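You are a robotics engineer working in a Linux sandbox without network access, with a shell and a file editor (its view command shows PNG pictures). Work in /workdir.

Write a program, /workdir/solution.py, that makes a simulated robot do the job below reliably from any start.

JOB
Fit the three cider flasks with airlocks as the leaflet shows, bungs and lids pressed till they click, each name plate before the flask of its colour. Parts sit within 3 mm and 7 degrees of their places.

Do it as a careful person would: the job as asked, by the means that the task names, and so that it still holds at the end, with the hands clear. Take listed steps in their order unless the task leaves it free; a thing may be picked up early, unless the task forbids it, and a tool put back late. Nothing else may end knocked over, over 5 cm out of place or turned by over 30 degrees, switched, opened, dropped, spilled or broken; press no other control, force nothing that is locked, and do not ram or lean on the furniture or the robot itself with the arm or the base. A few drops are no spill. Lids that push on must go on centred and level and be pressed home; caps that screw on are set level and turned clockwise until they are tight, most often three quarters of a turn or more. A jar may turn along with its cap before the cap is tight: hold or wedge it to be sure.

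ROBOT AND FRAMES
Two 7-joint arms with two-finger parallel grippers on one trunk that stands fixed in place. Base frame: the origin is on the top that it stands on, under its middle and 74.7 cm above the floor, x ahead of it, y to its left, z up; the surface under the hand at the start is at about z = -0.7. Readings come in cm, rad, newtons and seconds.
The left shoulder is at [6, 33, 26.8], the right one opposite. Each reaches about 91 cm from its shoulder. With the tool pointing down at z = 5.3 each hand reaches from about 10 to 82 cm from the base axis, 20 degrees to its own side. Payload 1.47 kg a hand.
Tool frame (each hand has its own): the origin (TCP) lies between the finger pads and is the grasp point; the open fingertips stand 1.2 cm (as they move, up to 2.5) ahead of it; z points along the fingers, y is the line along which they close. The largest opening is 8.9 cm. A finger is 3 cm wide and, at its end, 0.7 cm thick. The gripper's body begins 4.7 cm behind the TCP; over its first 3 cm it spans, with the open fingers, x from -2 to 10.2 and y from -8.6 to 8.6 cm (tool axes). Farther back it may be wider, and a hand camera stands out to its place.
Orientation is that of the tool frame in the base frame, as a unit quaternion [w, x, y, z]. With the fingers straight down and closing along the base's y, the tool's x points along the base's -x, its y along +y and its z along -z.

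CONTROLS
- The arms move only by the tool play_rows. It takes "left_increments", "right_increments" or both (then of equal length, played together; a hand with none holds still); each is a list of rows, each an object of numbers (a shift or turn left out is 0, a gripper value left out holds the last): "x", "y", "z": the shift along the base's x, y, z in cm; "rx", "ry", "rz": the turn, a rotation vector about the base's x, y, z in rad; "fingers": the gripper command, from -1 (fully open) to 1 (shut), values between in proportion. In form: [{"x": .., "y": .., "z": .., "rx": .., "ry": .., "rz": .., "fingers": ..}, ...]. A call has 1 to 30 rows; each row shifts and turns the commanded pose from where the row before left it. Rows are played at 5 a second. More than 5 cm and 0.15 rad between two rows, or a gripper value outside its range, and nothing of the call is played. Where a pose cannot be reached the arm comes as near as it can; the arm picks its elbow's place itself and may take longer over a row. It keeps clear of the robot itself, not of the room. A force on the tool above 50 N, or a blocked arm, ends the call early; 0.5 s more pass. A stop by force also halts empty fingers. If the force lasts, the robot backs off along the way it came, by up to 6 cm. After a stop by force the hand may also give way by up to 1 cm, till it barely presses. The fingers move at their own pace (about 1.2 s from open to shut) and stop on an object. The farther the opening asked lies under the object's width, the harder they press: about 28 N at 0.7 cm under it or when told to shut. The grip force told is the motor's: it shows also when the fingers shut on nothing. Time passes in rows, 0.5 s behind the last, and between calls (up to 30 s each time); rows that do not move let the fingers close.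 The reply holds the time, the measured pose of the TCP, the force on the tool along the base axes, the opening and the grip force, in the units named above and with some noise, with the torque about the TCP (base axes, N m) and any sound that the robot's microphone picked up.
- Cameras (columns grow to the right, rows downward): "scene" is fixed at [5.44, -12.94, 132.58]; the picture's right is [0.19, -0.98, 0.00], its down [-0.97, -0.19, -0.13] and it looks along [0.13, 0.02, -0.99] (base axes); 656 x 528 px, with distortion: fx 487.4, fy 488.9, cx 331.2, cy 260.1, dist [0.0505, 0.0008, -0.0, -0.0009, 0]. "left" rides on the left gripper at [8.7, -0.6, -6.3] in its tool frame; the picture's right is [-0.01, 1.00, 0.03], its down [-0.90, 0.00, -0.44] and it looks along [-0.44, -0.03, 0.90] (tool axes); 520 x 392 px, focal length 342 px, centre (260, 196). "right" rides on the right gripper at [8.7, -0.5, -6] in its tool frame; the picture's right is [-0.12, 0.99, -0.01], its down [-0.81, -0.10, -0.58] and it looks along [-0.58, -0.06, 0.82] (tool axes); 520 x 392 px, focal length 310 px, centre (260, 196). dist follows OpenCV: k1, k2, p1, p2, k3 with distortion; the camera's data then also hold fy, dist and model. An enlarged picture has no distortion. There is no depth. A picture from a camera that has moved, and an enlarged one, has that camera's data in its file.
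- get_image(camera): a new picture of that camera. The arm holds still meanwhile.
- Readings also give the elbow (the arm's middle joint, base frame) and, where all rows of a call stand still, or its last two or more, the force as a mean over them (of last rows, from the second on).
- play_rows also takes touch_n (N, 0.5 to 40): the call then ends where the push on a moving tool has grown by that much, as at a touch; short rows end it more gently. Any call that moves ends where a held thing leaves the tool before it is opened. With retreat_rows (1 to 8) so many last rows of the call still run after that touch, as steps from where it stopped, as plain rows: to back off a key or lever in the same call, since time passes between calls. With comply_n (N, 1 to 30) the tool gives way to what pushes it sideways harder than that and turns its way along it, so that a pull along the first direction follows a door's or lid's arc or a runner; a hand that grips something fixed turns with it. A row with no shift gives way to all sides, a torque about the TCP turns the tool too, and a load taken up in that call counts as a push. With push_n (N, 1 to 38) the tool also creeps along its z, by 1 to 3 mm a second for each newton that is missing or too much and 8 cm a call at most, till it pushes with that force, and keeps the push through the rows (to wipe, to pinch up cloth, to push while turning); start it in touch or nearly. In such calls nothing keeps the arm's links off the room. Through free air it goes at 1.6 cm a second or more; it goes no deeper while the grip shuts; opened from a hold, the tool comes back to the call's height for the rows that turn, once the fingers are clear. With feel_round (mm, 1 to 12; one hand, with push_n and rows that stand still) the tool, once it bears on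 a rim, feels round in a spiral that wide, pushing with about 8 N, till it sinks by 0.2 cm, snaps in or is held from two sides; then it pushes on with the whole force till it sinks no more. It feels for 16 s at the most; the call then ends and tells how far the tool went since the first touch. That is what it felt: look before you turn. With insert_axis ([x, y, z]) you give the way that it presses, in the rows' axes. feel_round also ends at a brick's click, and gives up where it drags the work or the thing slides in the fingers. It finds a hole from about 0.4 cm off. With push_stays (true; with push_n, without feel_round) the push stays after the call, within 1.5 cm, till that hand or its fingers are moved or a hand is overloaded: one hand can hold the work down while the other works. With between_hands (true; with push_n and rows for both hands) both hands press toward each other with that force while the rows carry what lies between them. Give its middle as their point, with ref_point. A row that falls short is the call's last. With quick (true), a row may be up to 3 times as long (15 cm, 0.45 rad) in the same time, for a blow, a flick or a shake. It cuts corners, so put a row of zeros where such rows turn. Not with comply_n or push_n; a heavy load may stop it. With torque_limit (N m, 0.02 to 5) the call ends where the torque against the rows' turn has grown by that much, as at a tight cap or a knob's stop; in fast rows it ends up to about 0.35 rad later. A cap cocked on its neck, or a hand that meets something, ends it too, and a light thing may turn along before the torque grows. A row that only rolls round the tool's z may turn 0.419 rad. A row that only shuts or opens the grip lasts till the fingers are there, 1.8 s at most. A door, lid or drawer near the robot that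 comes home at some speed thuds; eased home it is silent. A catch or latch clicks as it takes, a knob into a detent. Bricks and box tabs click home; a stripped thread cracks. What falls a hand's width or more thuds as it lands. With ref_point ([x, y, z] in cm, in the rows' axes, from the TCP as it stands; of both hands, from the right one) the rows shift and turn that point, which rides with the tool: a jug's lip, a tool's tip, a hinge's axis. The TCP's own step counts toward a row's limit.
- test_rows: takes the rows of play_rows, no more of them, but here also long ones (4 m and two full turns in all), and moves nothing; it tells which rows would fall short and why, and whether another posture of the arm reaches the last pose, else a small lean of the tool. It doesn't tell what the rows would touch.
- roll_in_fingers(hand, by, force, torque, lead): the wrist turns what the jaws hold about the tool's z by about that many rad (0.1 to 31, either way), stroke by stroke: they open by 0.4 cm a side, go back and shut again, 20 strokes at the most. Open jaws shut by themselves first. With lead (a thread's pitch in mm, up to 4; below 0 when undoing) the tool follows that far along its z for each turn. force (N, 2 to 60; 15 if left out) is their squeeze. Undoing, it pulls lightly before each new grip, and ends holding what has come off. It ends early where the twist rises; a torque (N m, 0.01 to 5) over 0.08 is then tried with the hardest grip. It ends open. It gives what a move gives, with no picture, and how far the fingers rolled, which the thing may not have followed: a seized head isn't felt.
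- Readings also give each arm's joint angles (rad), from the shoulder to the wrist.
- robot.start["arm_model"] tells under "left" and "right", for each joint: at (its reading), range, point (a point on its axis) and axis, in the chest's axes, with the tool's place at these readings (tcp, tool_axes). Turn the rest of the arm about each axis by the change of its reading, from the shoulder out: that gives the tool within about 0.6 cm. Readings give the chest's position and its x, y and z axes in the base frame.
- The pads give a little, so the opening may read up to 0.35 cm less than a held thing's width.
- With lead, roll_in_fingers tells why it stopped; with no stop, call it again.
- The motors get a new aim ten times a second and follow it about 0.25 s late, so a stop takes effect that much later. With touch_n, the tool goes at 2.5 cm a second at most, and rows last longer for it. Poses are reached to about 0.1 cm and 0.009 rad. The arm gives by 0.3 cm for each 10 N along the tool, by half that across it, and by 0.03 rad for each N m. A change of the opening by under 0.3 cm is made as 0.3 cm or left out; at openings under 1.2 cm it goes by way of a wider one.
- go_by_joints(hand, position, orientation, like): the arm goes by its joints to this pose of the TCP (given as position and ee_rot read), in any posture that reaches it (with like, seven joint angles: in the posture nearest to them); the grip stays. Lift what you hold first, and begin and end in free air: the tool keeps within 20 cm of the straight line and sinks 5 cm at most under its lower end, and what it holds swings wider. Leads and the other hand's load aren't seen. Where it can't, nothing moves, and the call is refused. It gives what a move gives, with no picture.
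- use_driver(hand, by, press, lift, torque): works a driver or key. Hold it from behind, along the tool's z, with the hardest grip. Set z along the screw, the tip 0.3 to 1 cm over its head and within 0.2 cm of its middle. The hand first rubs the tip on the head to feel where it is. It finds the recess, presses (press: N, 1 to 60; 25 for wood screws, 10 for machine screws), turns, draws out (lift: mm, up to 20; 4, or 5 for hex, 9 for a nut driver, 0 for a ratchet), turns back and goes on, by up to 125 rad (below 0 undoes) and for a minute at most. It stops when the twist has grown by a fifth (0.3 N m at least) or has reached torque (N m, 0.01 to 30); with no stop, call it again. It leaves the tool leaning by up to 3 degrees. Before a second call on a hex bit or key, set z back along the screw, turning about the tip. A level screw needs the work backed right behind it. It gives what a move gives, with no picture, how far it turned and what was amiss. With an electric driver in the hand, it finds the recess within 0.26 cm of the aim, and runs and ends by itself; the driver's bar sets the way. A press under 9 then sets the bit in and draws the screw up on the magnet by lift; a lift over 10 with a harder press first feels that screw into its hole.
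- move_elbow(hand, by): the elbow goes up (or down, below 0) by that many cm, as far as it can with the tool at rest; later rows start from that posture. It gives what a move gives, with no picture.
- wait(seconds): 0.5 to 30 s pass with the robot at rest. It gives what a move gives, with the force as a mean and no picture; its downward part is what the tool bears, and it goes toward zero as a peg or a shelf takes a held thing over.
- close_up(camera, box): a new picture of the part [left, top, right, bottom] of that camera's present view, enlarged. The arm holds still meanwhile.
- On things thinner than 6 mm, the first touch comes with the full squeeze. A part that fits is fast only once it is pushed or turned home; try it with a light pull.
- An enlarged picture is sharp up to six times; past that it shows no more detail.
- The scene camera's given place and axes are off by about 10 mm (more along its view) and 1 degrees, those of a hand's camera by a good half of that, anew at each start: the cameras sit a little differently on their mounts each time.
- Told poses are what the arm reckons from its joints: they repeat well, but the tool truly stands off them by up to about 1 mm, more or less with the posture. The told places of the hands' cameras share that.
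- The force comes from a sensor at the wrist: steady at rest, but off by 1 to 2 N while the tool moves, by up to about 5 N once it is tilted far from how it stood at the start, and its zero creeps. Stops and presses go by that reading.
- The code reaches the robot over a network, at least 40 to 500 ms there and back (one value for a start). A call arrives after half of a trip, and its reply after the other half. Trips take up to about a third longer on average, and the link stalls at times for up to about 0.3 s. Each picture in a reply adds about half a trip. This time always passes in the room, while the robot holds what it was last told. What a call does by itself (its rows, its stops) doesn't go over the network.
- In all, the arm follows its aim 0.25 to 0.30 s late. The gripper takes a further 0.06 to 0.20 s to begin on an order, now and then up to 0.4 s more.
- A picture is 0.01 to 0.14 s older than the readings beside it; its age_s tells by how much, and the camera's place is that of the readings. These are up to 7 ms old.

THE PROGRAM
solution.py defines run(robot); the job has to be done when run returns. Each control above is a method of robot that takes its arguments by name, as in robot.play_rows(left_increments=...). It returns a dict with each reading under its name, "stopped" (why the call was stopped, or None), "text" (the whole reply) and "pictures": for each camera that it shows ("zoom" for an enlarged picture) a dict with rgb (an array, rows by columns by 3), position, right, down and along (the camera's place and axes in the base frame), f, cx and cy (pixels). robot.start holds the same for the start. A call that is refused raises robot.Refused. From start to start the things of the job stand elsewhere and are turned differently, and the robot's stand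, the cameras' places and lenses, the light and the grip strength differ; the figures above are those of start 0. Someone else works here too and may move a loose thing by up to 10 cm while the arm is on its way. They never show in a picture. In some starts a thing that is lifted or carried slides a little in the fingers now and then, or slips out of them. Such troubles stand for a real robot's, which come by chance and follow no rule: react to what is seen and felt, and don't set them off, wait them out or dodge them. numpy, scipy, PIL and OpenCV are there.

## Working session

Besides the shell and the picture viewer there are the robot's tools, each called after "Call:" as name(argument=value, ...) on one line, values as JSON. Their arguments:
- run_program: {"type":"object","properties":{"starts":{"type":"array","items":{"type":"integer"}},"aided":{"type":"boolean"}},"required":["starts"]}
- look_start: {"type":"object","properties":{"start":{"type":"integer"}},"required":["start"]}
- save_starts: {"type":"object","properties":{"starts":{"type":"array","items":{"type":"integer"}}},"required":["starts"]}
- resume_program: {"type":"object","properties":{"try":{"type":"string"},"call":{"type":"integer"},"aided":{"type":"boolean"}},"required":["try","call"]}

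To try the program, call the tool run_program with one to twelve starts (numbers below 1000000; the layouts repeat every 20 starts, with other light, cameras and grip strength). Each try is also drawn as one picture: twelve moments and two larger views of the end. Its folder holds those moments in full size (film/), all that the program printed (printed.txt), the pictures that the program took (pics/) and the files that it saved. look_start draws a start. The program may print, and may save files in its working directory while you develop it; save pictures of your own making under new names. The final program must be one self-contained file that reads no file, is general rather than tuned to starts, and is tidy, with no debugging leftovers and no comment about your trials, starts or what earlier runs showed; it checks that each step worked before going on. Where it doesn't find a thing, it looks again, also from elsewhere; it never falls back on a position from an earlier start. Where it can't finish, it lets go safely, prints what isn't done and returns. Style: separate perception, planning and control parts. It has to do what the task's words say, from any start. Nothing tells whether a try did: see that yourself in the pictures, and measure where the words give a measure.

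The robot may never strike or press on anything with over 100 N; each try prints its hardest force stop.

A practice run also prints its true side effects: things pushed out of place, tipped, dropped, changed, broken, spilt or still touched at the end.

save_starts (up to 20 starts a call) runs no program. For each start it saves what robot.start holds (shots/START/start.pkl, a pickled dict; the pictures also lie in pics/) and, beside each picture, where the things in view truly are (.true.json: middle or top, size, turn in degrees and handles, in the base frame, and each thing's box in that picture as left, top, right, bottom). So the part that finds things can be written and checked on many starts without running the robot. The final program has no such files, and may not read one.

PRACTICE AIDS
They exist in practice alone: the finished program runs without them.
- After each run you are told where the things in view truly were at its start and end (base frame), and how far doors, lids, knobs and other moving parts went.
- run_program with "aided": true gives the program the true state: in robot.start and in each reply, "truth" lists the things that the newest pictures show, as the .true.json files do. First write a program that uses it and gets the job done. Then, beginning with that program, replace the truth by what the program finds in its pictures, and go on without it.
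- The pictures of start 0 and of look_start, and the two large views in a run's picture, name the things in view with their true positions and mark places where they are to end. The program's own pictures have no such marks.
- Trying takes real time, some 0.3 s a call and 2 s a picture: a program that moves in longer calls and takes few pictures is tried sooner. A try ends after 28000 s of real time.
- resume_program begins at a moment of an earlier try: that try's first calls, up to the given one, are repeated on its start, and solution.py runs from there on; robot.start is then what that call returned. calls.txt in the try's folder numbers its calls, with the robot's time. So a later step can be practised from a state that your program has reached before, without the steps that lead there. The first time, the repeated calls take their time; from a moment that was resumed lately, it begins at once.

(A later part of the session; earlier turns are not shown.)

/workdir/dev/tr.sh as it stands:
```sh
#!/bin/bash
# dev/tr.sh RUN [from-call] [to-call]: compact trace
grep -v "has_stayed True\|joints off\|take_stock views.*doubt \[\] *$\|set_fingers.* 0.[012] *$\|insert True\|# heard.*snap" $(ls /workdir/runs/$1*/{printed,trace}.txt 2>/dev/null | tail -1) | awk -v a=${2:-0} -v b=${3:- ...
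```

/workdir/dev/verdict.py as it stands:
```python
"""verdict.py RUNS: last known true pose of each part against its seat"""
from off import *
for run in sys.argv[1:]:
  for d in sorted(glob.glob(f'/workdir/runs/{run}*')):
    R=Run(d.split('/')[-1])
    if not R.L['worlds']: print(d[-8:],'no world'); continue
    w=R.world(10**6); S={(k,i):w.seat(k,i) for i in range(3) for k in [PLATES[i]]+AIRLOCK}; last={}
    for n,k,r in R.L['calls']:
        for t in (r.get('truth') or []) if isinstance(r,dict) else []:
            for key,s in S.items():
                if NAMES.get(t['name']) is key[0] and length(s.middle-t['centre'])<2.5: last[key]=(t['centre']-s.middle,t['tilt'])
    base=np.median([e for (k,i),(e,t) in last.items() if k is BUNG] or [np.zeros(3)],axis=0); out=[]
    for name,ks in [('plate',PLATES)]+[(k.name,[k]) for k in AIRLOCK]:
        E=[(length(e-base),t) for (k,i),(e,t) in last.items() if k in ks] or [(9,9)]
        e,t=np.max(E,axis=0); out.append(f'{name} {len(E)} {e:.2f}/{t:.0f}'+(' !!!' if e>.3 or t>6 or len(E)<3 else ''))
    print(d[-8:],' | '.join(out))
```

Call:
run_program(starts=[241,249,251,253,254,257,258,259,260,261,262,263], aided=true)

```text
start 241: the program ran to its end; ended at 1004 s after 577 calls; force stops 0; side effects: none; picture: runs/062_start241/film.png
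truly, at the start (base frame, cm): airlock cup middle [55.7, 42.5, 2.8], turned -101.0 degrees; airlock bell middle [72.9, 31.8, 0.9], turned 159.0 degrees; red name plate middle [26.1, 6.6, 1.9], turned -155.0 degrees; airlock cup middle [92.1, 47.8, 2.8], turned 39.0 degrees; airlock bell middle [65.8, 58.3, 0.9], turned 160.0 degrees; yellow name plate middle [13.1, 0.5, 1.9], turned -155.0 degrees; airlock cup middle [86.6, 63.5, 2.8], turned -115.0 degrees; airlock bell middle [75.7, 16.0, 0.9], turned 0.0 degrees; green name plate middle [19.6, 3.5, 1.9], turned 25.0 degrees; rubber bung middle [21.0, 18.9, 0.6], turned -36.0 degrees; airlock lid middle [63.1, 9.6, 0.4], turned 86.0 degrees; rubber bung middle [-6.4, 22.0, 0.6], turned 130.0 degrees; airlock lid middle [9.9, -12.1, 0.4], turned -27.0 degrees; rubber bung middle [82.5, 24.9, 0.6], turned -158.0 degrees; airlock lid middle [46.4, -3.4, 0.4], turned 74.0 degrees; slotted block middle [19.6, 3.5, 0.0], turned -155.0 degrees
truly, at the end (base frame, cm): airlock cup middle [36.8, 16.5, 18.2], turned -149.0 degrees; red name plate middle [52.1, 36.1, 1.8], turned 31.0 degrees; airlock cup middle [56.7, 28.3, 18.2], turned -96.0 degrees; yellow name plate middle [44.1, 28.9, 1.1], turned 31.0 degrees; airlock cup middle [46.7, 22.5, 18.2], turned 94.0 degrees; airlock bell middle [36.9, 16.6, 20.4], turned 75.0 degrees; green name plate middle [32.2, 24.4, 1.8], turned 30.0 degrees; rubber bung middle [56.7, 28.3, 15.6], turned -63.0 degrees; airlock lid middle [46.7, 22.5, 21.8], turned 90.0 degrees; rubber bung middle [36.8, 16.6, 15.6], turned 25.0 degrees; airlock lid middle [36.8, 16.5, 21.8], turned 34.0 degrees; rubber bung middle [46.7, 22.4, 15.6], turned -171.0 degrees; airlock lid middle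 [56.7, 28.3, 21.8], turned 105.0 degrees
Setback: the yellow name plate is not home.
Setback: the yellow name plate has been moved.
Setback: the fingers have not closed on the yellow name plate.
Setback: the yellow name plate does not lie as it was seen.
Setback: the bung has been moved.
Not done: the name plate of the middle flask.

start 249: the program ran to its end; ended at 1104 s after 619 calls; force stops 0; side effects: none; picture: runs/062_start249/film.png
truly, at the start (base frame, cm): airlock cup middle [2.8, 19.4, 4.2], turned 75.0 degrees; airlock bell middle [36.7, 4.2, 1.9], turned -86.0 degrees; red name plate middle [66.5, -58.5, 3.1], turned 127.0 degrees; airlock cup middle [46.2, -5.9, 4.2], turned 26.0 degrees; airlock bell middle [48.7, 0.7, 1.9], turned 41.0 degrees; yellow name plate middle [61.4, -51.8, 3.1], turned 127.0 degrees; airlock cup middle [32.1, 23.9, 4.2], turned 54.0 degrees; airlock bell middle [19.4, 22.9, 1.9], turned 66.0 degrees; green name plate middle [56.3, -45.1, 3.1], turned 127.0 degrees; rubber bung middle [27.1, 9.6, 1.6], turned -145.0 degrees; airlock lid middle [64.3, -35.9, 1.3], turned 155.0 degrees; rubber bung middle [50.9, -14.5, 1.6], turned 64.0 degrees; airlock lid middle [37.5, 14.4, 1.3], turned 126.0 degrees; rubber bung middle [48.4, -48.7, 1.6], turned -155.0 degrees; airlock lid middle [71.5, -34.5, 1.3], turned -99.0 degrees; leaflet middle [50.7, 27.2, 13.5], turned -56.0 degrees
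truly, at the end (base frame, cm): airlock cup middle [40.0, -18.6, 22.1], turned -10.0 degrees; red name plate middle [23.6, -13.6, 3.1], turned 35.0 degrees; airlock cup middle [47.7, -29.7, 22.1], turned -1.0 degrees; yellow name plate middle [31.2, -24.6, 3.0], turned -55.0 degrees; airlock cup middle [32.3, -7.5, 22.1], turned 18.0 degrees; green name plate middle [38.9, -35.8, 3.0], turned -55.0 degrees; rubber bung middle [40.0, -18.6, 19.1], turned 167.0 degrees; airlock lid middle [32.3, -7.5, 26.4], turned -155.0 degrees; rubber bung middle [32.3, -7.5, 19.1], turned 14.0 degrees; airlock lid middle [40.0, -18.6, 26.4], turned 93.0 degrees; rubber bung middle [47.7, -29.7, 19.1], turned -134.0 degrees; airlock lid middle [47.7, -29.7, 26.4], turned -101.0 degrees
Setback: the red name plate has left the fingers.
Setback: the red name plate is not home.
Setback: the red name plate is not home.
Setback: the bung has left the fingers.
Setback: the lid has been moved.
All three flasks are fitted.

start 251: the program ran to its end; ended at 868 s after 549 calls; force stops 0; side effects: none; picture: runs/062_start251/film.png
truly, at the start (base frame, cm): airlock cup middle [53.2, -15.1, 3.9], turned 123.0 degrees; airlock bell middle [84.6, 1.8, 1.8], turned 74.0 degrees; red name plate middle [16.7, 14.5, 2.9], turned -166.0 degrees; airlock cup middle [60.7, 13.4, 3.9], turned 34.0 degrees; airlock bell middle [75.2, -9.1, 1.8], turned -53.0 degrees; airlock cup middle [46.3, 9.6, 3.9], turned 37.0 degrees; airlock bell middle [78.5, -22.8, 1.8], turned 121.0 degrees; green name plate middle [9.0, 12.7, 2.9], turned 14.0 degrees; rubber bung middle [16.5, -13.9, 1.5], turned 59.0 degrees; airlock lid middle [43.5, -13.4, 1.2], turned -154.0 degrees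; rubber bung middle [5.2, -17.6, 1.5], turned 146.0 degrees; airlock lid middle [38.8, -29.9, 1.2], turned -145.0 degrees; rubber bung middle [-15.9, 3.5, 1.5], turned -1.0 degrees; airlock lid middle [32.5, -13.3, 1.2], turned -84.0 degrees
truly, at the end (base frame, cm): airlock cup middle [49.4, -3.5, 20.7], turned 134.0 degrees; airlock bell middle [36.8, -3.1, 23.1], turned 162.0 degrees; red name plate middle [49.9, 6.4, 2.8], turned 177.0 degrees; airlock cup middle [36.8, -3.0, 20.7], turned 0.0 degrees; yellow name plate middle [37.1, 7.0, 2.8], turned 178.0 degrees; airlock cup middle [24.1, -2.4, 20.7], turned 4.0 degrees; green name plate middle [24.6, 7.5, 2.8], turned 177.0 degrees; rubber bung middle [36.7, -3.0, 17.9], turned 88.0 degrees; airlock lid middle [36.8, -3.0, 24.7], turned -138.0 degrees; rubber bung middle [49.4, -3.5, 17.9], turned 78.0 degrees; airlock lid middle [49.4, -3.5, 24.7], turned -124.0 degrees; rubber bung middle [24.1, -2.4, 17.9], turned 84.0 degrees; airlock lid middle [24.1, -2.4, 24.7], turned -92.0 degrees
Setback: the bell sits too far askew in the fingers.
All three flasks are fitted.

start 253: the program ran to its end; ended at 790 s after 511 calls; force stops 0; side effects: none; picture: runs/062_start253/film.png
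truly, at the start (base frame, cm): airlock cup middle [36.1, 51.3, 3.8], turned 108.0 degrees; airlock bell middle [28.9, -30.7, 1.6], turned -175.0 degrees; red name plate middle [33.9, -17.9, 2.7], turned 96.0 degrees; airlock cup middle [51.7, 58.1, 3.8], turned 65.0 degrees; airlock bell middle [17.7, 68.7, 1.6], turned 80.0 degrees; yellow name plate middle [34.7, -26.1, 2.7], turned -84.0 degrees; airlock cup middle [47.7, 68.8, 3.8], turned -50.0 degrees; airlock bell middle [49.2, 26.3, 1.6], turned -25.0 degrees; green name plate middle [33.1, -9.8, 2.7], turned -84.0 degrees; rubber bung middle [49.8, 8.4, 1.3], turned -134.0 degrees; airlock lid middle [40.2, 59.0, 1.0], turned -90.0 degrees; rubber bung middle [47.6, -9.1, 1.3], turned -79.0 degrees; airlock lid middle [46.9, -23.3, 1.0], turned 109.0 degrees; rubber bung middle [41.0, 66.8, 1.3], turned 124.0 degrees; airlock lid middle [58.4, 42.6, 1.0], turned 172.0 degrees; airlock rest middle [27.8, 57.8, 1.2], turned -93.0 degrees
truly, at the end (base frame, cm): airlock cup middle [35.0, 10.2, 21.3], turned 37.0 degrees; airlock bell middle [35.1, 10.2, 23.8], turned -138.0 degrees; red name plate middle [22.8, 35.6, 2.6], turned 94.0 degrees; airlock cup middle [33.1, 36.4, 21.3], turned -102.0 degrees; yellow name plate middle [23.7, 22.5, 2.6], turned 94.0 degrees; airlock cup middle [34.1, 23.3, 21.3], turned -106.0 degrees; green name plate middle [24.8, 9.4, 2.6], turned -86.0 degrees; rubber bung middle [33.1, 36.4, 18.3], turned -98.0 degrees; airlock lid middle [34.1, 23.3, 25.4], turned -148.0 degrees; rubber bung middle [35.0, 10.2, 18.3], turned -72.0 degrees; airlock lid middle [35.0, 10.2, 25.4], turned 125.0 degrees; rubber bung middle [34.1, 23.3, 18.3], turned 67.0 degrees; airlock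 lid middle [33.1, 36.4, 25.4], turned 164.0 degrees
Setback: the cup has been moved.
All three flasks are fitted.

start 254: the program ran to its end; ended at 810 s after 538 calls; force stops 0; side effects: none; picture: runs/062_start254/film.png
truly, at the start (base frame, cm): 
truly, at the end (base frame, cm): airlock cup middle [41.4, -38.8, 20.1], turned -127.0 degrees; red name plate middle [27.9, -15.2, 2.3], turned -82.0 degrees; airlock cup middle [39.6, -26.3, 20.1], turned -35.0 degrees; yellow name plate middle [29.8, -27.6, 2.3], turned 98.0 degrees; airlock cup middle [37.9, -13.9, 20.1], turned -83.0 degrees; airlock bell middle [37.9, -13.9, 22.5], turned 67.0 degrees; green name plate middle [31.5, -40.1, 2.3], turned -82.0 degrees; rubber bung middle [41.3, -38.8, 17.3], turned 44.0 degrees; airlock lid middle [39.6, -26.3, 24.1], turned -96.0 degrees; rubber bung middle [37.8, -13.9, 17.3], turned 48.0 degrees; airlock lid middle [37.9, -13.9, 24.1], turned -149.0 degrees; rubber bung middle [39.6, -26.3, 17.3], turned -153.0 degrees; airlock lid middle [41.4, -38.8, 24.1], turned 177.0 degrees
Setback: the red name plate has left the fingers.
All three flasks are fitted.

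start 257: the program ran to its end; ended at 876 s after 532 calls; force stops 0; side effects: none; picture: runs/062_start257/film.png
truly, at the start (base frame, cm): airlock cup middle [9.9, -9.5, 2.9], turned -121.0 degrees; airlock bell middle [61.8, -26.9, 0.9], turned 48.0 degrees; red name plate middle [33.8, -59.5, 1.9], turned -86.0 degrees; airlock cup middle [11.9, 13.2, 2.9], turned 89.0 degrees; airlock bell middle [16.3, 6.8, 0.9], turned 24.0 degrees; yellow name plate middle [34.1, -67.1, 1.9], turned -88.0 degrees; airlock cup middle [17.5, -23.7, 2.9], turned 122.0 degrees; airlock bell middle [49.9, -26.9, 0.9], turned 129.0 degrees; green name plate middle [33.5, -51.9, 1.9], turned 92.0 degrees; rubber bung middle [40.4, 7.0, 0.6], turned 19.0 degrees; airlock lid middle [45.2, -3.2, 0.3], turned 54.0 degrees; rubber bung middle [49.9, -48.8, 0.6], turned -123.0 degrees; rubber bung middle [46.4, 17.1, 0.6], turned 149.0 degrees; airlock lid middle [62.1, -36.5, 0.3], turned 127.0 degrees; airlock rest middle [27.0, 12.6, 1.8], turned -83.0 degrees; leaflet middle [61.7, 24.6, 12.9], turned -78.0 degrees
truly, at the end (base frame, cm): airlock cup middle [32.5, -7.5, 19.2], turned -97.0 degrees; red name plate middle [23.1, -9.0, 1.8], turned -80.0 degrees; airlock cup middle [34.5, -19.6, 19.2], turned 38.0 degrees; airlock bell middle [34.5, -19.6, 21.5], turned 31.0 degrees; yellow name plate middle [25.1, -21.1, 1.8], turned 99.0 degrees; airlock cup middle [36.6, -31.6, 19.2], turned 132.0 degrees; airlock bell middle [32.5, -7.5, 21.5], turned 170.0 degrees; green name plate middle [27.2, -33.2, 1.8], turned 100.0 degrees; rubber bung middle [32.5, -7.5, 16.4], turned -3.0 degrees; airlock lid middle [34.5, -19.6, 23.0], turned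 39.0 degrees; rubber bung middle [36.6, -31.6, 16.4], turned -98.0 degrees; airlock lid middle [36.6, -31.6, 23.0], turned -39.0 degrees; rubber bung middle [34.5, -19.6, 16.4], turned 120.0 degrees; airlock lid middle [32.5, -7.5, 23.0], turned -178.0 degrees
All three flasks are fitted.

start 258: the program ran to its end; ended at 985 s after 503 calls; force stops 0; side effects: none; picture: runs/062_start258/film.png
truly, at the start (base frame, cm): airlock cup middle [47.9, -5.1, 3.4], turned 129.0 degrees; airlock bell middle [16.4, -6.4, 1.4], turned -132.0 degrees; red name plate middle [41.3, -63.6, 2.5], turned 138.0 degrees; airlock cup middle [37.8, 8.0, 3.4], turned -32.0 degrees; airlock bell middle [35.3, 21.1, 1.4], turned 87.0 degrees; yellow name plate middle [30.1, -53.5, 2.5], turned 138.0 degrees; airlock cup middle [49.1, 19.3, 3.4], turned -162.0 degrees; green name plate middle [35.7, -58.5, 2.5], turned 139.0 degrees; rubber bung middle [51.5, -29.7, 1.1], turned -31.0 degrees; airlock lid middle [43.2, 16.1, 0.8], turned 80.0 degrees; rubber bung middle [58.1, -41.7, 1.1], turned -13.0 degrees; airlock lid middle [57.1, -53.3, 0.8], turned -111.0 degrees; rubber bung middle [49.7, -73.7, 1.1], turned 63.0 degrees; airlock lid middle [54.5, -7.9, 0.8], turned 29.0 degrees; airlock rest middle [28.9, 11.5, 1.0], turned -82.0 degrees; leaflet middle [66.1, 19.9, 12.6], turned -84.0 degrees
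truly, at the end (base frame, cm): airlock cup middle [39.7, -34.5, 19.5], turned 92.0 degrees; red name plate middle [27.0, -11.9, 2.4], turned -82.0 degrees; airlock cup middle [36.4, -10.6, 19.5], turned -54.0 degrees; yellow name plate middle [28.7, -23.8, 2.4], turned 98.0 degrees; airlock cup middle [38.1, -22.6, 19.5], turned 161.0 degrees; airlock bell middle [36.1, -10.5, 21.8], turned -84.0 degrees; green name plate middle [30.3, -35.8, 2.4], turned -83.0 degrees; rubber bung middle [38.1, -22.6, 16.8], turned -24.0 degrees; airlock lid middle [38.1, -22.6, 23.3], turned 43.0 degrees; rubber bung middle [36.4, -10.6, 16.8], turned 41.0 degrees; airlock lid middle [39.7, -34.5, 23.3], turned -91.0 degrees; rubber bung middle [39.7, -34.6, 16.8], turned 103.0 degrees; airlock lid middle [36.4, -10.6, 23.3], turned 8.0 degrees
All three flasks are fitted.

start 259: the program ran to its end; ended at 945 s after 570 calls; force stops 0; side effects: none; picture: runs/062_start259/film.png
truly, at the start (base frame, cm): airlock cup middle [27.3, -11.2, 3.4], turned -100.0 degrees; airlock bell middle [45.3, -9.4, 1.0], turned 172.0 degrees; red name plate middle [8.8, -66.6, 2.1], turned 73.0 degrees; airlock cup middle [12.0, -17.4, 3.1], turned 165.0 degrees; airlock bell middle [34.8, -52.7, 1.0], turned 152.0 degrees; yellow name plate middle [6.5, -74.1, 2.1], turned -107.0 degrees; airlock cup middle [46.0, -2.4, 3.1], turned -44.0 degrees; airlock bell middle [37.1, 21.3, 1.0], turned -94.0 degrees; green name plate middle [11.0, -59.1, 2.1], turned -107.0 degrees; rubber bung middle [40.4, 7.4, 0.7], turned 155.0 degrees; airlock lid middle [48.5, 5.4, 0.4], turned -23.0 degrees; rubber bung middle [40.8, -26.4, 0.7], turned -28.0 degrees; airlock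 lid middle [48.8, -35.1, 0.4], turned 147.0 degrees; rubber bung middle [28.1, -63.8, 0.7], turned 160.0 degrees; airlock lid middle [16.9, -74.6, 0.4], turned -32.0 degrees; slotted block middle [8.8, -66.6, 0.0], turned -107.0 degrees
truly, at the end (base frame, cm): airlock cup middle [32.3, -20.5, 19.9], turned -93.0 degrees; red name plate middle [22.5, -18.9, 2.0], turned -100.0 degrees; airlock cup middle [28.1, -45.4, 19.9], turned -130.0 degrees; yellow name plate middle [20.4, -31.3, 2.0], turned 81.0 degrees; airlock cup middle [30.2, -33.0, 19.9], turned -69.0 degrees; green name plate middle [18.4, -43.8, 2.0], turned -99.0 degrees; rubber bung middle [30.1, -33.0, 17.1], turned -114.0 degrees; airlock lid middle [30.2, -33.0, 23.9], turned -70.0 degrees; rubber bung middle [32.2, -20.6, 17.1], turned -37.0 degrees; airlock lid middle [32.3, -20.5, 23.9], turned -178.0 degrees; rubber bung middle [28.1, -45.4, 17.1], turned 164.0 degrees; airlock lid middle [28.1, -45.4, 23.9], turned 18.0 degrees
Setback: the bung is not home.
Setback: the lid has left the fingers.
All three flasks are fitted.

start 260: the program ran to its end; ended at 737 s after 473 calls; force stops 1, the hardest at 50 N; side effects: none; picture: runs/062_start260/film.png
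truly, at the start (base frame, cm): airlock cup middle [12.2, 18.9, 3.5], turned -90.0 degrees; airlock bell middle [51.9, -3.9, 1.3], turned 164.0 degrees; red name plate middle [46.0, -51.7, 2.4], turned 125.0 degrees; airlock cup middle [20.2, 29.0, 3.5], turned -64.0 degrees; airlock bell middle [20.0, 3.9, 1.3], turned 67.0 degrees; yellow name plate middle [50.8, -58.5, 2.4], turned 124.0 degrees; airlock cup middle [40.7, 14.2, 3.5], turned -90.0 degrees; airlock bell middle [47.5, -73.9, 1.3], turned -81.0 degrees; green name plate middle [55.7, -65.3, 2.4], turned 125.0 degrees; rubber bung middle [44.6, 23.0, 0.9], turned 4.0 degrees; airlock lid middle [61.2, -28.2, 0.6], turned 39.0 degrees; rubber bung middle [50.4, 15.3, 0.9], turned -137.0 degrees; airlock lid middle [39.5, 5.9, 0.6], turned 137.0 degrees; rubber bung middle [65.4, -35.4, 0.9], turned 60.0 degrees; airlock lid middle [63.3, -53.6, 0.6], turned -141.0 degrees; leaflet middle [66.7, 23.3, 13.7], turned -80.0 degrees
truly, at the end (base frame, cm): airlock cup middle [37.4, -9.1, 21.3], turned -140.0 degrees; airlock bell middle [37.4, -9.1, 23.8], turned 173.0 degrees; red name plate middle [27.1, -11.0, 2.3], turned -80.0 degrees; airlock cup middle [39.8, -22.3, 21.3], turned 97.0 degrees; yellow name plate middle [29.4, -24.2, 2.3], turned -80.0 degrees; airlock cup middle [42.2, -35.4, 21.3], turned -140.0 degrees; green name plate middle [31.9, -37.3, 2.3], turned -80.0 degrees; rubber bung middle [39.8, -22.3, 18.3], turned -46.0 degrees; airlock lid middle [37.4, -9.1, 25.5], turned 70.0 degrees; rubber bung middle [37.4, -9.1, 18.3], turned -172.0 degrees; airlock lid middle [39.8, -22.3, 25.5], turned 120.0 degrees; rubber bung middle [42.1, -35.4, 18.3], turned 56.0 degrees;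 airlock lid middle [42.2, -35.4, 25.5], turned -126.0 degrees
All three flasks are fitted.

start 261: the program ran to its end; ended at 984 s after 618 calls; force stops 0; side effects: none; picture: runs/062_start261/film.png
truly, at the start (base frame, cm): airlock cup middle [55.6, 42.5, 2.8], turned -101.0 degrees; airlock bell middle [72.9, 31.9, 0.9], turned 159.0 degrees; red name plate middle [26.1, 6.6, 1.9], turned -155.0 degrees; airlock cup middle [92.1, 47.8, 2.8], turned 39.0 degrees; airlock bell middle [65.8, 58.3, 0.9], turned 160.0 degrees; yellow name plate middle [13.1, 0.5, 1.9], turned -155.0 degrees; airlock cup middle [86.5, 63.5, 2.8], turned -115.0 degrees; airlock bell middle [75.7, 16.0, 0.9], turned 0.0 degrees; green name plate middle [19.6, 3.5, 1.9], turned 25.0 degrees; rubber bung middle [21.0, 18.9, 0.6], turned -36.0 degrees; airlock lid middle [63.1, 9.6, 0.4], turned 86.0 degrees; airlock lid middle [9.9, -12.1, 0.4], turned -27.0 degrees; rubber bung middle [82.5, 25.0, 0.6], turned -158.0 degrees; airlock lid middle [46.4, -3.4, 0.4], turned 74.0 degrees; slotted block middle [19.6, 3.5, 0.0], turned -155.0 degrees
truly, at the end (base frame, cm): airlock cup middle [36.8, 16.5, 18.2], turned -130.0 degrees; red name plate middle [52.0, 36.2, 1.8], turned 31.0 degrees; airlock cup middle [56.7, 28.4, 18.2], turned -76.0 degrees; yellow name plate middle [42.0, 30.3, 1.8], turned 31.0 degrees; airlock cup middle [46.8, 22.5, 18.2], turned 83.0 degrees; airlock bell middle [36.6, 16.6, 20.4], turned 73.0 degrees; green name plate middle [32.2, 24.4, 1.8], turned 31.0 degrees; rubber bung middle [56.7, 28.4, 15.6], turned -49.0 degrees; airlock lid middle [46.8, 22.5, 21.8], turned 87.0 degrees; rubber bung middle [36.8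, 16.6, 15.6], turned 25.0 degrees; airlock lid middle [36.8, 16.5, 21.8], turned 33.0 degrees; rubber bung middle [46.7, 22.5, 15.6], turned -124.0 degrees; airlock lid middle [56.7, 28.4, 21.8], turned 105.0 degrees
Setback: the red name plate has left the fingers.
Setback: the bung has left the fingers.
All three flasks are fitted.

start 262: the program ran to its end; ended at 776 s after 514 calls; force stops 0; side effects: none; picture: runs/062_start262/film.png
truly, at the start (base frame, cm): airlock cup middle [34.3, 22.4, 3.4], turned -179.0 degrees; airlock bell middle [21.8, -58.5, 1.3], turned 177.0 degrees; red name plate middle [37.6, -53.7, 2.4], turned 69.0 degrees; airlock cup middle [33.4, 4.7, 1.5], turned 88.0 degrees; yellow name plate middle [34.8, -60.8, 2.4], turned -111.0 degrees; airlock cup middle [19.7, -6.1, 1.5], turned 109.0 degrees; green name plate middle [32.1, -68.0, 2.4], turned -111.0 degrees; rubber bung middle [43.3, -8.6, 1.0], turned 88.0 degrees; airlock lid middle [46.1, -31.3, 0.7], turned 120.0 degrees; rubber bung middle [9.8, -73.8, 1.0], turned -36.0 degrees; airlock lid middle [28.9, -76.4, 0.7], turned 178.0 degrees; airlock lid middle [44.9, -77.3, 0.7], turned -91.0 degrees; leaflet middle [57.8, 10.0, 13.2], turned -82.0 degrees; airlock rest middle [21.1, 6.0, 0.9], turned -88.0 degrees
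truly, at the end (base frame, cm): airlock cup middle [27.3, -28.8, 19.7], turned 140.0 degrees; red name plate middle [16.9, -17.2, 2.3], turned 93.0 degrees; airlock cup middle [26.5, -16.5, 19.7], turned -41.0 degrees; yellow name plate middle [17.7, -29.4, 2.3], turned 93.0 degrees; airlock cup middle [28.1, -41.1, 19.7], turned 3.0 degrees; airlock bell middle [26.6, -16.5, 22.1], turned 33.0 degrees; green name plate middle [18.4, -41.7, 2.3], turned 94.0 degrees; rubber bung middle [26.5, -16.5, 16.9], turned 95.0 degrees; airlock lid middle [27.3, -28.8, 23.6], turned 125.0 degrees; rubber bung middle [28.1, -41.1, 16.9], turned 88.0 degrees; airlock lid middle [26.5, -16.5, 23.6], turned -89.0 degrees; rubber bung middle [27.3, -28.8, 16.9], turned 71.0 degrees; airlock lid middle [28.1, -41.1, 23.6], turned -57.0 degrees
All three flasks are fitted.

start 263: the program ran to its end; ended at 804 s after 532 calls; force stops 0; side effects: none; picture: runs/062_start263/film.png
truly, at the start (base frame, cm): airlock bell middle [46.5, 4.6, 1.6], turned 153.0 degrees; red name plate middle [15.3, -76.7, 2.7], turned 73.0 degrees; airlock cup middle [42.5, -27.6, 3.6], turned 42.0 degrees; airlock bell middle [46.6, -15.1, 1.6], turned 132.0 degrees; yellow name plate middle [17.5, -69.6, 2.7], turned 73.0 degrees; airlock cup middle [37.2, 3.6, 1.8], turned -94.0 degrees; green name plate middle [19.6, -62.4, 2.7], turned -109.0 degrees; rubber bung middle [44.8, -36.3, 1.3], turned -66.0 degrees; airlock lid middle [50.1, 12.5, 1.1], turned -168.0 degrees; rubber bung middle [46.1, -45.2, 1.3], turned 66.0 degrees; airlock lid middle [41.1, -1.5, 1.1], turned -128.0 degrees; rubber bung middle [34.3, -68.4, 1.3], turned 104.0 degrees; airlock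 lid middle [41.1, -59.1, 1.1], turned 13.0 degrees; airlock rest middle [27.7, 2.1, 1.2], turned -95.0 degrees; leaflet middle [65.8, -1.6, 14.2], turned -96.0 degrees
truly, at the end (base frame, cm): airlock cup middle [29.9, -21.2, 19.6], turned 87.0 degrees; red name plate middle [20.5, -20.4, 2.6], turned 85.0 degrees; airlock cup middle [27.7, -45.1, 19.6], turned 11.0 degrees; airlock bell middle [27.6, -45.1, 21.9], turned 81.0 degrees; yellow name plate middle [19.4, -32.3, 2.6], turned -95.0 degrees; airlock cup middle [28.8, -33.1, 19.6], turned 133.0 degrees; green name plate middle [18.2, -44.3, 2.6], turned -95.0 degrees; rubber bung middle [28.8, -33.2, 16.9], turned -10.0 degrees; airlock lid middle [28.8, -33.1, 23.4], turned 141.0 degrees; rubber bung middle [29.9, -21.2, 16.9], turned 107.0 degrees; airlock lid middle [29.9, -21.2, 23.4], turned -143.0 degrees; rubber bung middle [27.6, -45.1, 16.9], turned 127.0 degrees; airlock lid middle [27.7, -45.1, 23.4], turned 24.0 degrees
All three flasks are fitted.
```

```bash
cd /workdir/dev; python verdict.py 062; ./tr.sh 062_start241 60 200 | cut -c1-150
```

```text
start241 plate 3 2.06/90 !!! | bung 3 0.11/0 | cup 3 0.11/0 | bell 3 0.10/0 | lid 3 0.11/0
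start249 plate 3 0.14/90 !!! | bung 3 0.07/0 | cup 3 0.07/0 | bell 3 0.16/0 | lid 3 0.08/0
start251 plate 3 0.30/0 !!! | bung 3 0.21/0 | cup 3 0.21/0 | bell 3 0.21/0 | lid 3 0.21/0
start253 plate 3 0.10/0 | bung 3 0.04/0 | cup 3 0.08/0 | bell 3 0.25/0 | lid 3 0.05/0
start254 plate 3 0.20/7 !!! | bung 3 0.09/0 | cup 3 0.14/0 | bell 3 0.05/0 | lid 3 0.14/0
start257 plate 3 0.23/0 | bung 3 0.12/0 | cup 3 0.14/0 | bell 3 0.13/0 | lid 3 0.12/0
start258 plate 3 0.11/0 | bung 3 0.07/0 | cup 3 0.06/0 | bell 3 0.34/0 !!! | lid 3 0.06/0
start259 plate 3 0.13/0 | bung 3 0.07/0 | cup 3 0.15/0 | bell 3 0.23/0 | lid 3 0.14/0
start260 plate 3 0.09/0 | bung 3 0.08/0 | cup 3 0.08/0 | bell 3 0.13/0 | lid 3 0.08/0
start261 plate 3 0.18/0 | bung 3 0.18/0 | cup 3 0.21/0 | bell 3 0.32/0 !!! | lid 3 0.21/0
start262 plate 3 0.15/0 | bung 3 0.12/0 | cup 3 0.13/0 | bell 3 0.55/1 !!! | lid 3 0.16/0
start263 plate 3 0.12/0 | bung 3 0.05/0 | cup 3 0.06/0 | bell 3 0.36/2 !!! | lid 3 0.06/0
 62 149 sink 4.0 -> 0.59 c0 
 63 151 sink 8.0 -> 0.59 c0 
 65 169 sink 8 -> -0.02 c0 
 69 173 rack_offset [-0.28 -0.11 0.] 
 69 173 find_seated [0.92 -0.16 -0.27]/12 err[-0.52 1.13 0.53]/90 
Setback: the yellow is not home.
 70 175 ==== left yellow@[42.98 30.03 1.63]/12 w4.4 tilt 12->15 seat True 
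 74 181 follow_up yellow@[43.2 29.08 1.63]/12 err[-0.3 0.18 0.53]/90 s0.63 l0.48
 76 185 has_stayed False 
Setback: the yellow has been moved.
 80 193 look_at [43.2 29.08 1.33] 
 82 197 look_at [43.2 29.08 1.33] 
 83 201 ==== None 
 85 204 look_at [43.46 28.88 1.33] 
 87 208 look_at [43.46 28.88 1.33] 
 88 212 ==== left yellow@[43.43 28.92 1.2]/90 w4.4 tilt 15->15 seat False 
 92 219 follow_up yellow@[43.34 28.85 1.2]/90 err[-0.16 -0.05 0.1]/90 s0.98 l0.69
 # stop 97 stopped in row 2 (left hand): the held thing left the tool
Setback: the fingers have not closed on the yellow.
 103 236 look_at [43.34 28.85 1.33] 
 105 239 look_at [43.34 28.85 1.33] 
 106 243 ==== None 
 108 246 look_at [44.02 28.98 1.33] 
 110 250 look_at [44.02 28.98 1.33] 
 111 255 ==== None 
 113 258 look_at [44.01 28.95 1.33] 
 115 262 look_at [44.01 28.95 1.33] 
 117 268 look_at [43.58 29.63 2.55] 
 119 273 look_at [43.58 29.63 2.55] 
 120 277 ==== left red@[26.03 6.64 2.05]/0 w4.4 tilt 0->0 seat True 
 125 286 follow_up red@[26.22 6.53 2.05]/0 err[0.12 -0.07 0.15]/0 s0.66 l0.48
 130 296 set_fingers 3.23 -> 4.43 27.9 
 137 307 find_held moved [0.11 -0.28 0.12] 0.2deg err[-0.29 -0.04 0.03]/0 
 137 307 rack_offset [-0.14 0. 0.] 
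 140 311 sink 4.0 -> 0.91 c0 
 141 313 sink 8.0 -> 0.89 c0 
 # stop 142 stopped in row 10 (left hand): it sank and bears again, or is held from two sides
 143 317 sink 8 -> 0.00 c0 
 147 321 rack_offset [-0.07 0.02 0.] 
 147 321 find_seated [0.01 0. 0.]/0 err[-0.14 -0.05 0.11]/0 
 148 324 ==== right green@[19.51 3.45 2.05]/0 w4.4 tilt 0->0 seat True 
 153 333 follow_up green@[19.63 3.34 2.05]/0 err[0.03 -0.16 0.15]/0 s0.67 l0.54
 158 342 set_fingers 3.23 -> 4.43 27.9 
 165 352 find_held moved [0.06 0.01 0.06] 0.2deg err[0.02 -0.1 0.08]/0 
 165 352 rack_offset [0.06 -0.12 0.] 
 168 357 sink 4.0 -> -0.02 c0 
 169 359 sink 8 -> 0.00 c0 
 173 363 rack_offset [0.01 -0.12 0.] 
 173 363 find_seated [0.03 0.01 0.]/0 err[-0.01 -0.07 0.11]/0 
 174 366 ==== left yellow@[43.55 29.64 2.55]/86 w4.2 tilt 42->42 seat False 
 # refused go_by_joints it found no way there; nothing moved
 184 394 follow_up yellow@[44.23 29.06 1.06]/82 err[0.13 0.16 -0.04]/90 s1.00 l0.72
Setback: the yellow does not lie as it was seen.
 185 399 ==== None 
 188 404 look_at [44.23 29.06 1.33] 
 190 407 look_at [44.23 29.06 1.33] 
 191 412 ==== None 
 193 416 look_at [44.04 28.95 1.33] 
 195 420 look_at [44.04 28.95 1.33] 
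 196 424 ==== left bung@[82.39 24.86 0.72]/0 w3.7 tilt 15->15 seat True 
```

```bash
cd /workdir/dev; ./tr.sh 062_start249 60 220 | grep -v "rack_offset" | cut -c1-150
```

```text
 63 160 find_seated [-0.03 -0.04 0.]/0 err[0.02 -0.09 0.04]/0 
 64 164 ==== right red@[66.52 -58.61 3.1]/0 w5.2 tilt 0->0 seat True 
 68 171 follow_up red@[66.59 -58.56 3.1]/0 err[0.09 -0.06 0.]/0 s0.67 l0.55
 73 180 set_fingers 3.97 -> 5.21 28.6 
 # stop 76 stopped in row 4 (right hand): the held thing left the tool
 # heard 76 thud
Setback: the red has left the fingers.
 80 191 look_at [63. -57.07 2.03] 
 82 194 look_at [63. -57.07 2.03] 
 83 198 ==== right red@[61.8 -53.18 3.1]/0 w5.2 tilt 0->0 seat True 
 87 206 follow_up red@[61.25 -53.67 3.45]/0 err[-0.55 -0.37 -0.85]/90 s0.70 l0.59
 92 216 set_fingers 3.97 -> 4.96 24.4 
 100 231 find_held moved [0.15 -0.05 0.64] 0.3deg err[0.36 0.17 -0.86]/90 
 102 232 find_held moved [0. -0. 0.] 0.2deg err[0.35 0.22 -0.93]/90 
 105 238 sink 4.0 -> 0.37 c0 
 106 240 sink 8.0 -> 0.37 c0 
 # stop 107 stopped in row 10 (right hand): it sank and bears again, or is held from two sides
 108 248 sink 8 -> 0.00 c0 
 112 252 find_seated [0.43 0.3 -0.7]/1 err[0.42 0.19 -0.76]/90 
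Setback: the red is not home.
 113 255 ==== left red@[24.02 -13.31 2.34]/1 w5.2 tilt 1->0 seat True 
 119 267 follow_up red@[24.06 -13.27 2.34]/1 err[0.46 0.23 -0.76]/90 s0.61 l0.59
 124 276 set_fingers 3.97 -> 4.96 25.4 
 131 286 find_held moved [0.11 -0.12 0.1] 0.1deg err[0.42 0.2 -0.88]/90 
 134 291 sink 4.0 -> 0.42 c0 
 135 293 sink 8.0 -> 0.41 c0 
 # stop 136 stopped in row 10 (left hand): it sank and bears again, or is held from two sides
 137 302 sink 8 -> 0.00 c0 
 141 306 find_seated [0.43 0.24 -0.64]/1 err[0.42 0.13 -0.7]/90 
Setback: the red is not home.
 142 308 ==== left red@[24.02 -13.37 2.4]/1 w5.2 tilt 7->8 seat True 
 146 315 follow_up red@[24.2 -13.21 2.4]/1 err[0.6 0.29 -0.7]/90 s0.61 l0.57
 151 324 set_fingers 3.97 -> 4.96 24.8 
 158 334 find_held moved [0.07 -0.12 0.06] 0.6deg err[0.53 0.3 -0.74]/90 
 161 338 sink 4.0 -> 0.48 c0 
 162 340 sink 8.0 -> 0.48 c0 
 # stop 163 stopped in row 10 (left hand): it sank and bears again, or is held from two sides
 164 353 sink 8 -> 0.01 c0 
 168 357 find_seated [0.16 0.04 0.]/0 err[0.15 0.03 -0.06]/90 
 169 360 ==== right green@[56.27 -45.19 3.1]/0 w5.2 tilt 0->0 seat True 
 174 369 follow_up green@[56.24 -45.16 3.1]/0 err[-0.06 -0.06 0.]/0 s0.67 l0.50
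 179 379 set_fingers 3.97 -> 5.21 27.6 
 186 392 find_held moved [0.05 -0.04 0.05] 0.1deg err[0.05 -0. -0.03]/1 
 189 398 sink 4.0 -> -0.08 c0 
 190 399 sink 8 -> -0.01 c0 
 194 403 find_seated [-0.06 -0.02 0.]/0 err[-0.06 0.07 0.04]/0 
 195 406 ==== right bung@[27.04 9.6 1.66]/0 w4.4 tilt 0->0 seat True 
 199 413 follow_up bung@[27.07 9.61 1.66]/0 err[-0.03 0.01 0.06]/0 s1.00 l0.56
 204 422 set_fingers 2.86 -> 3.91 26.7 
 211 433 find_held moved [0.03 -0.03 0.03] 0.1deg err[0.06 0.01 0.03]/0 
 214 438 sink 4.0 -> 0.96 c0 
 215 440 sink 8.0 -> 0.09 c0 
 216 443 sink 28.0 -> -0.41 c0 
```

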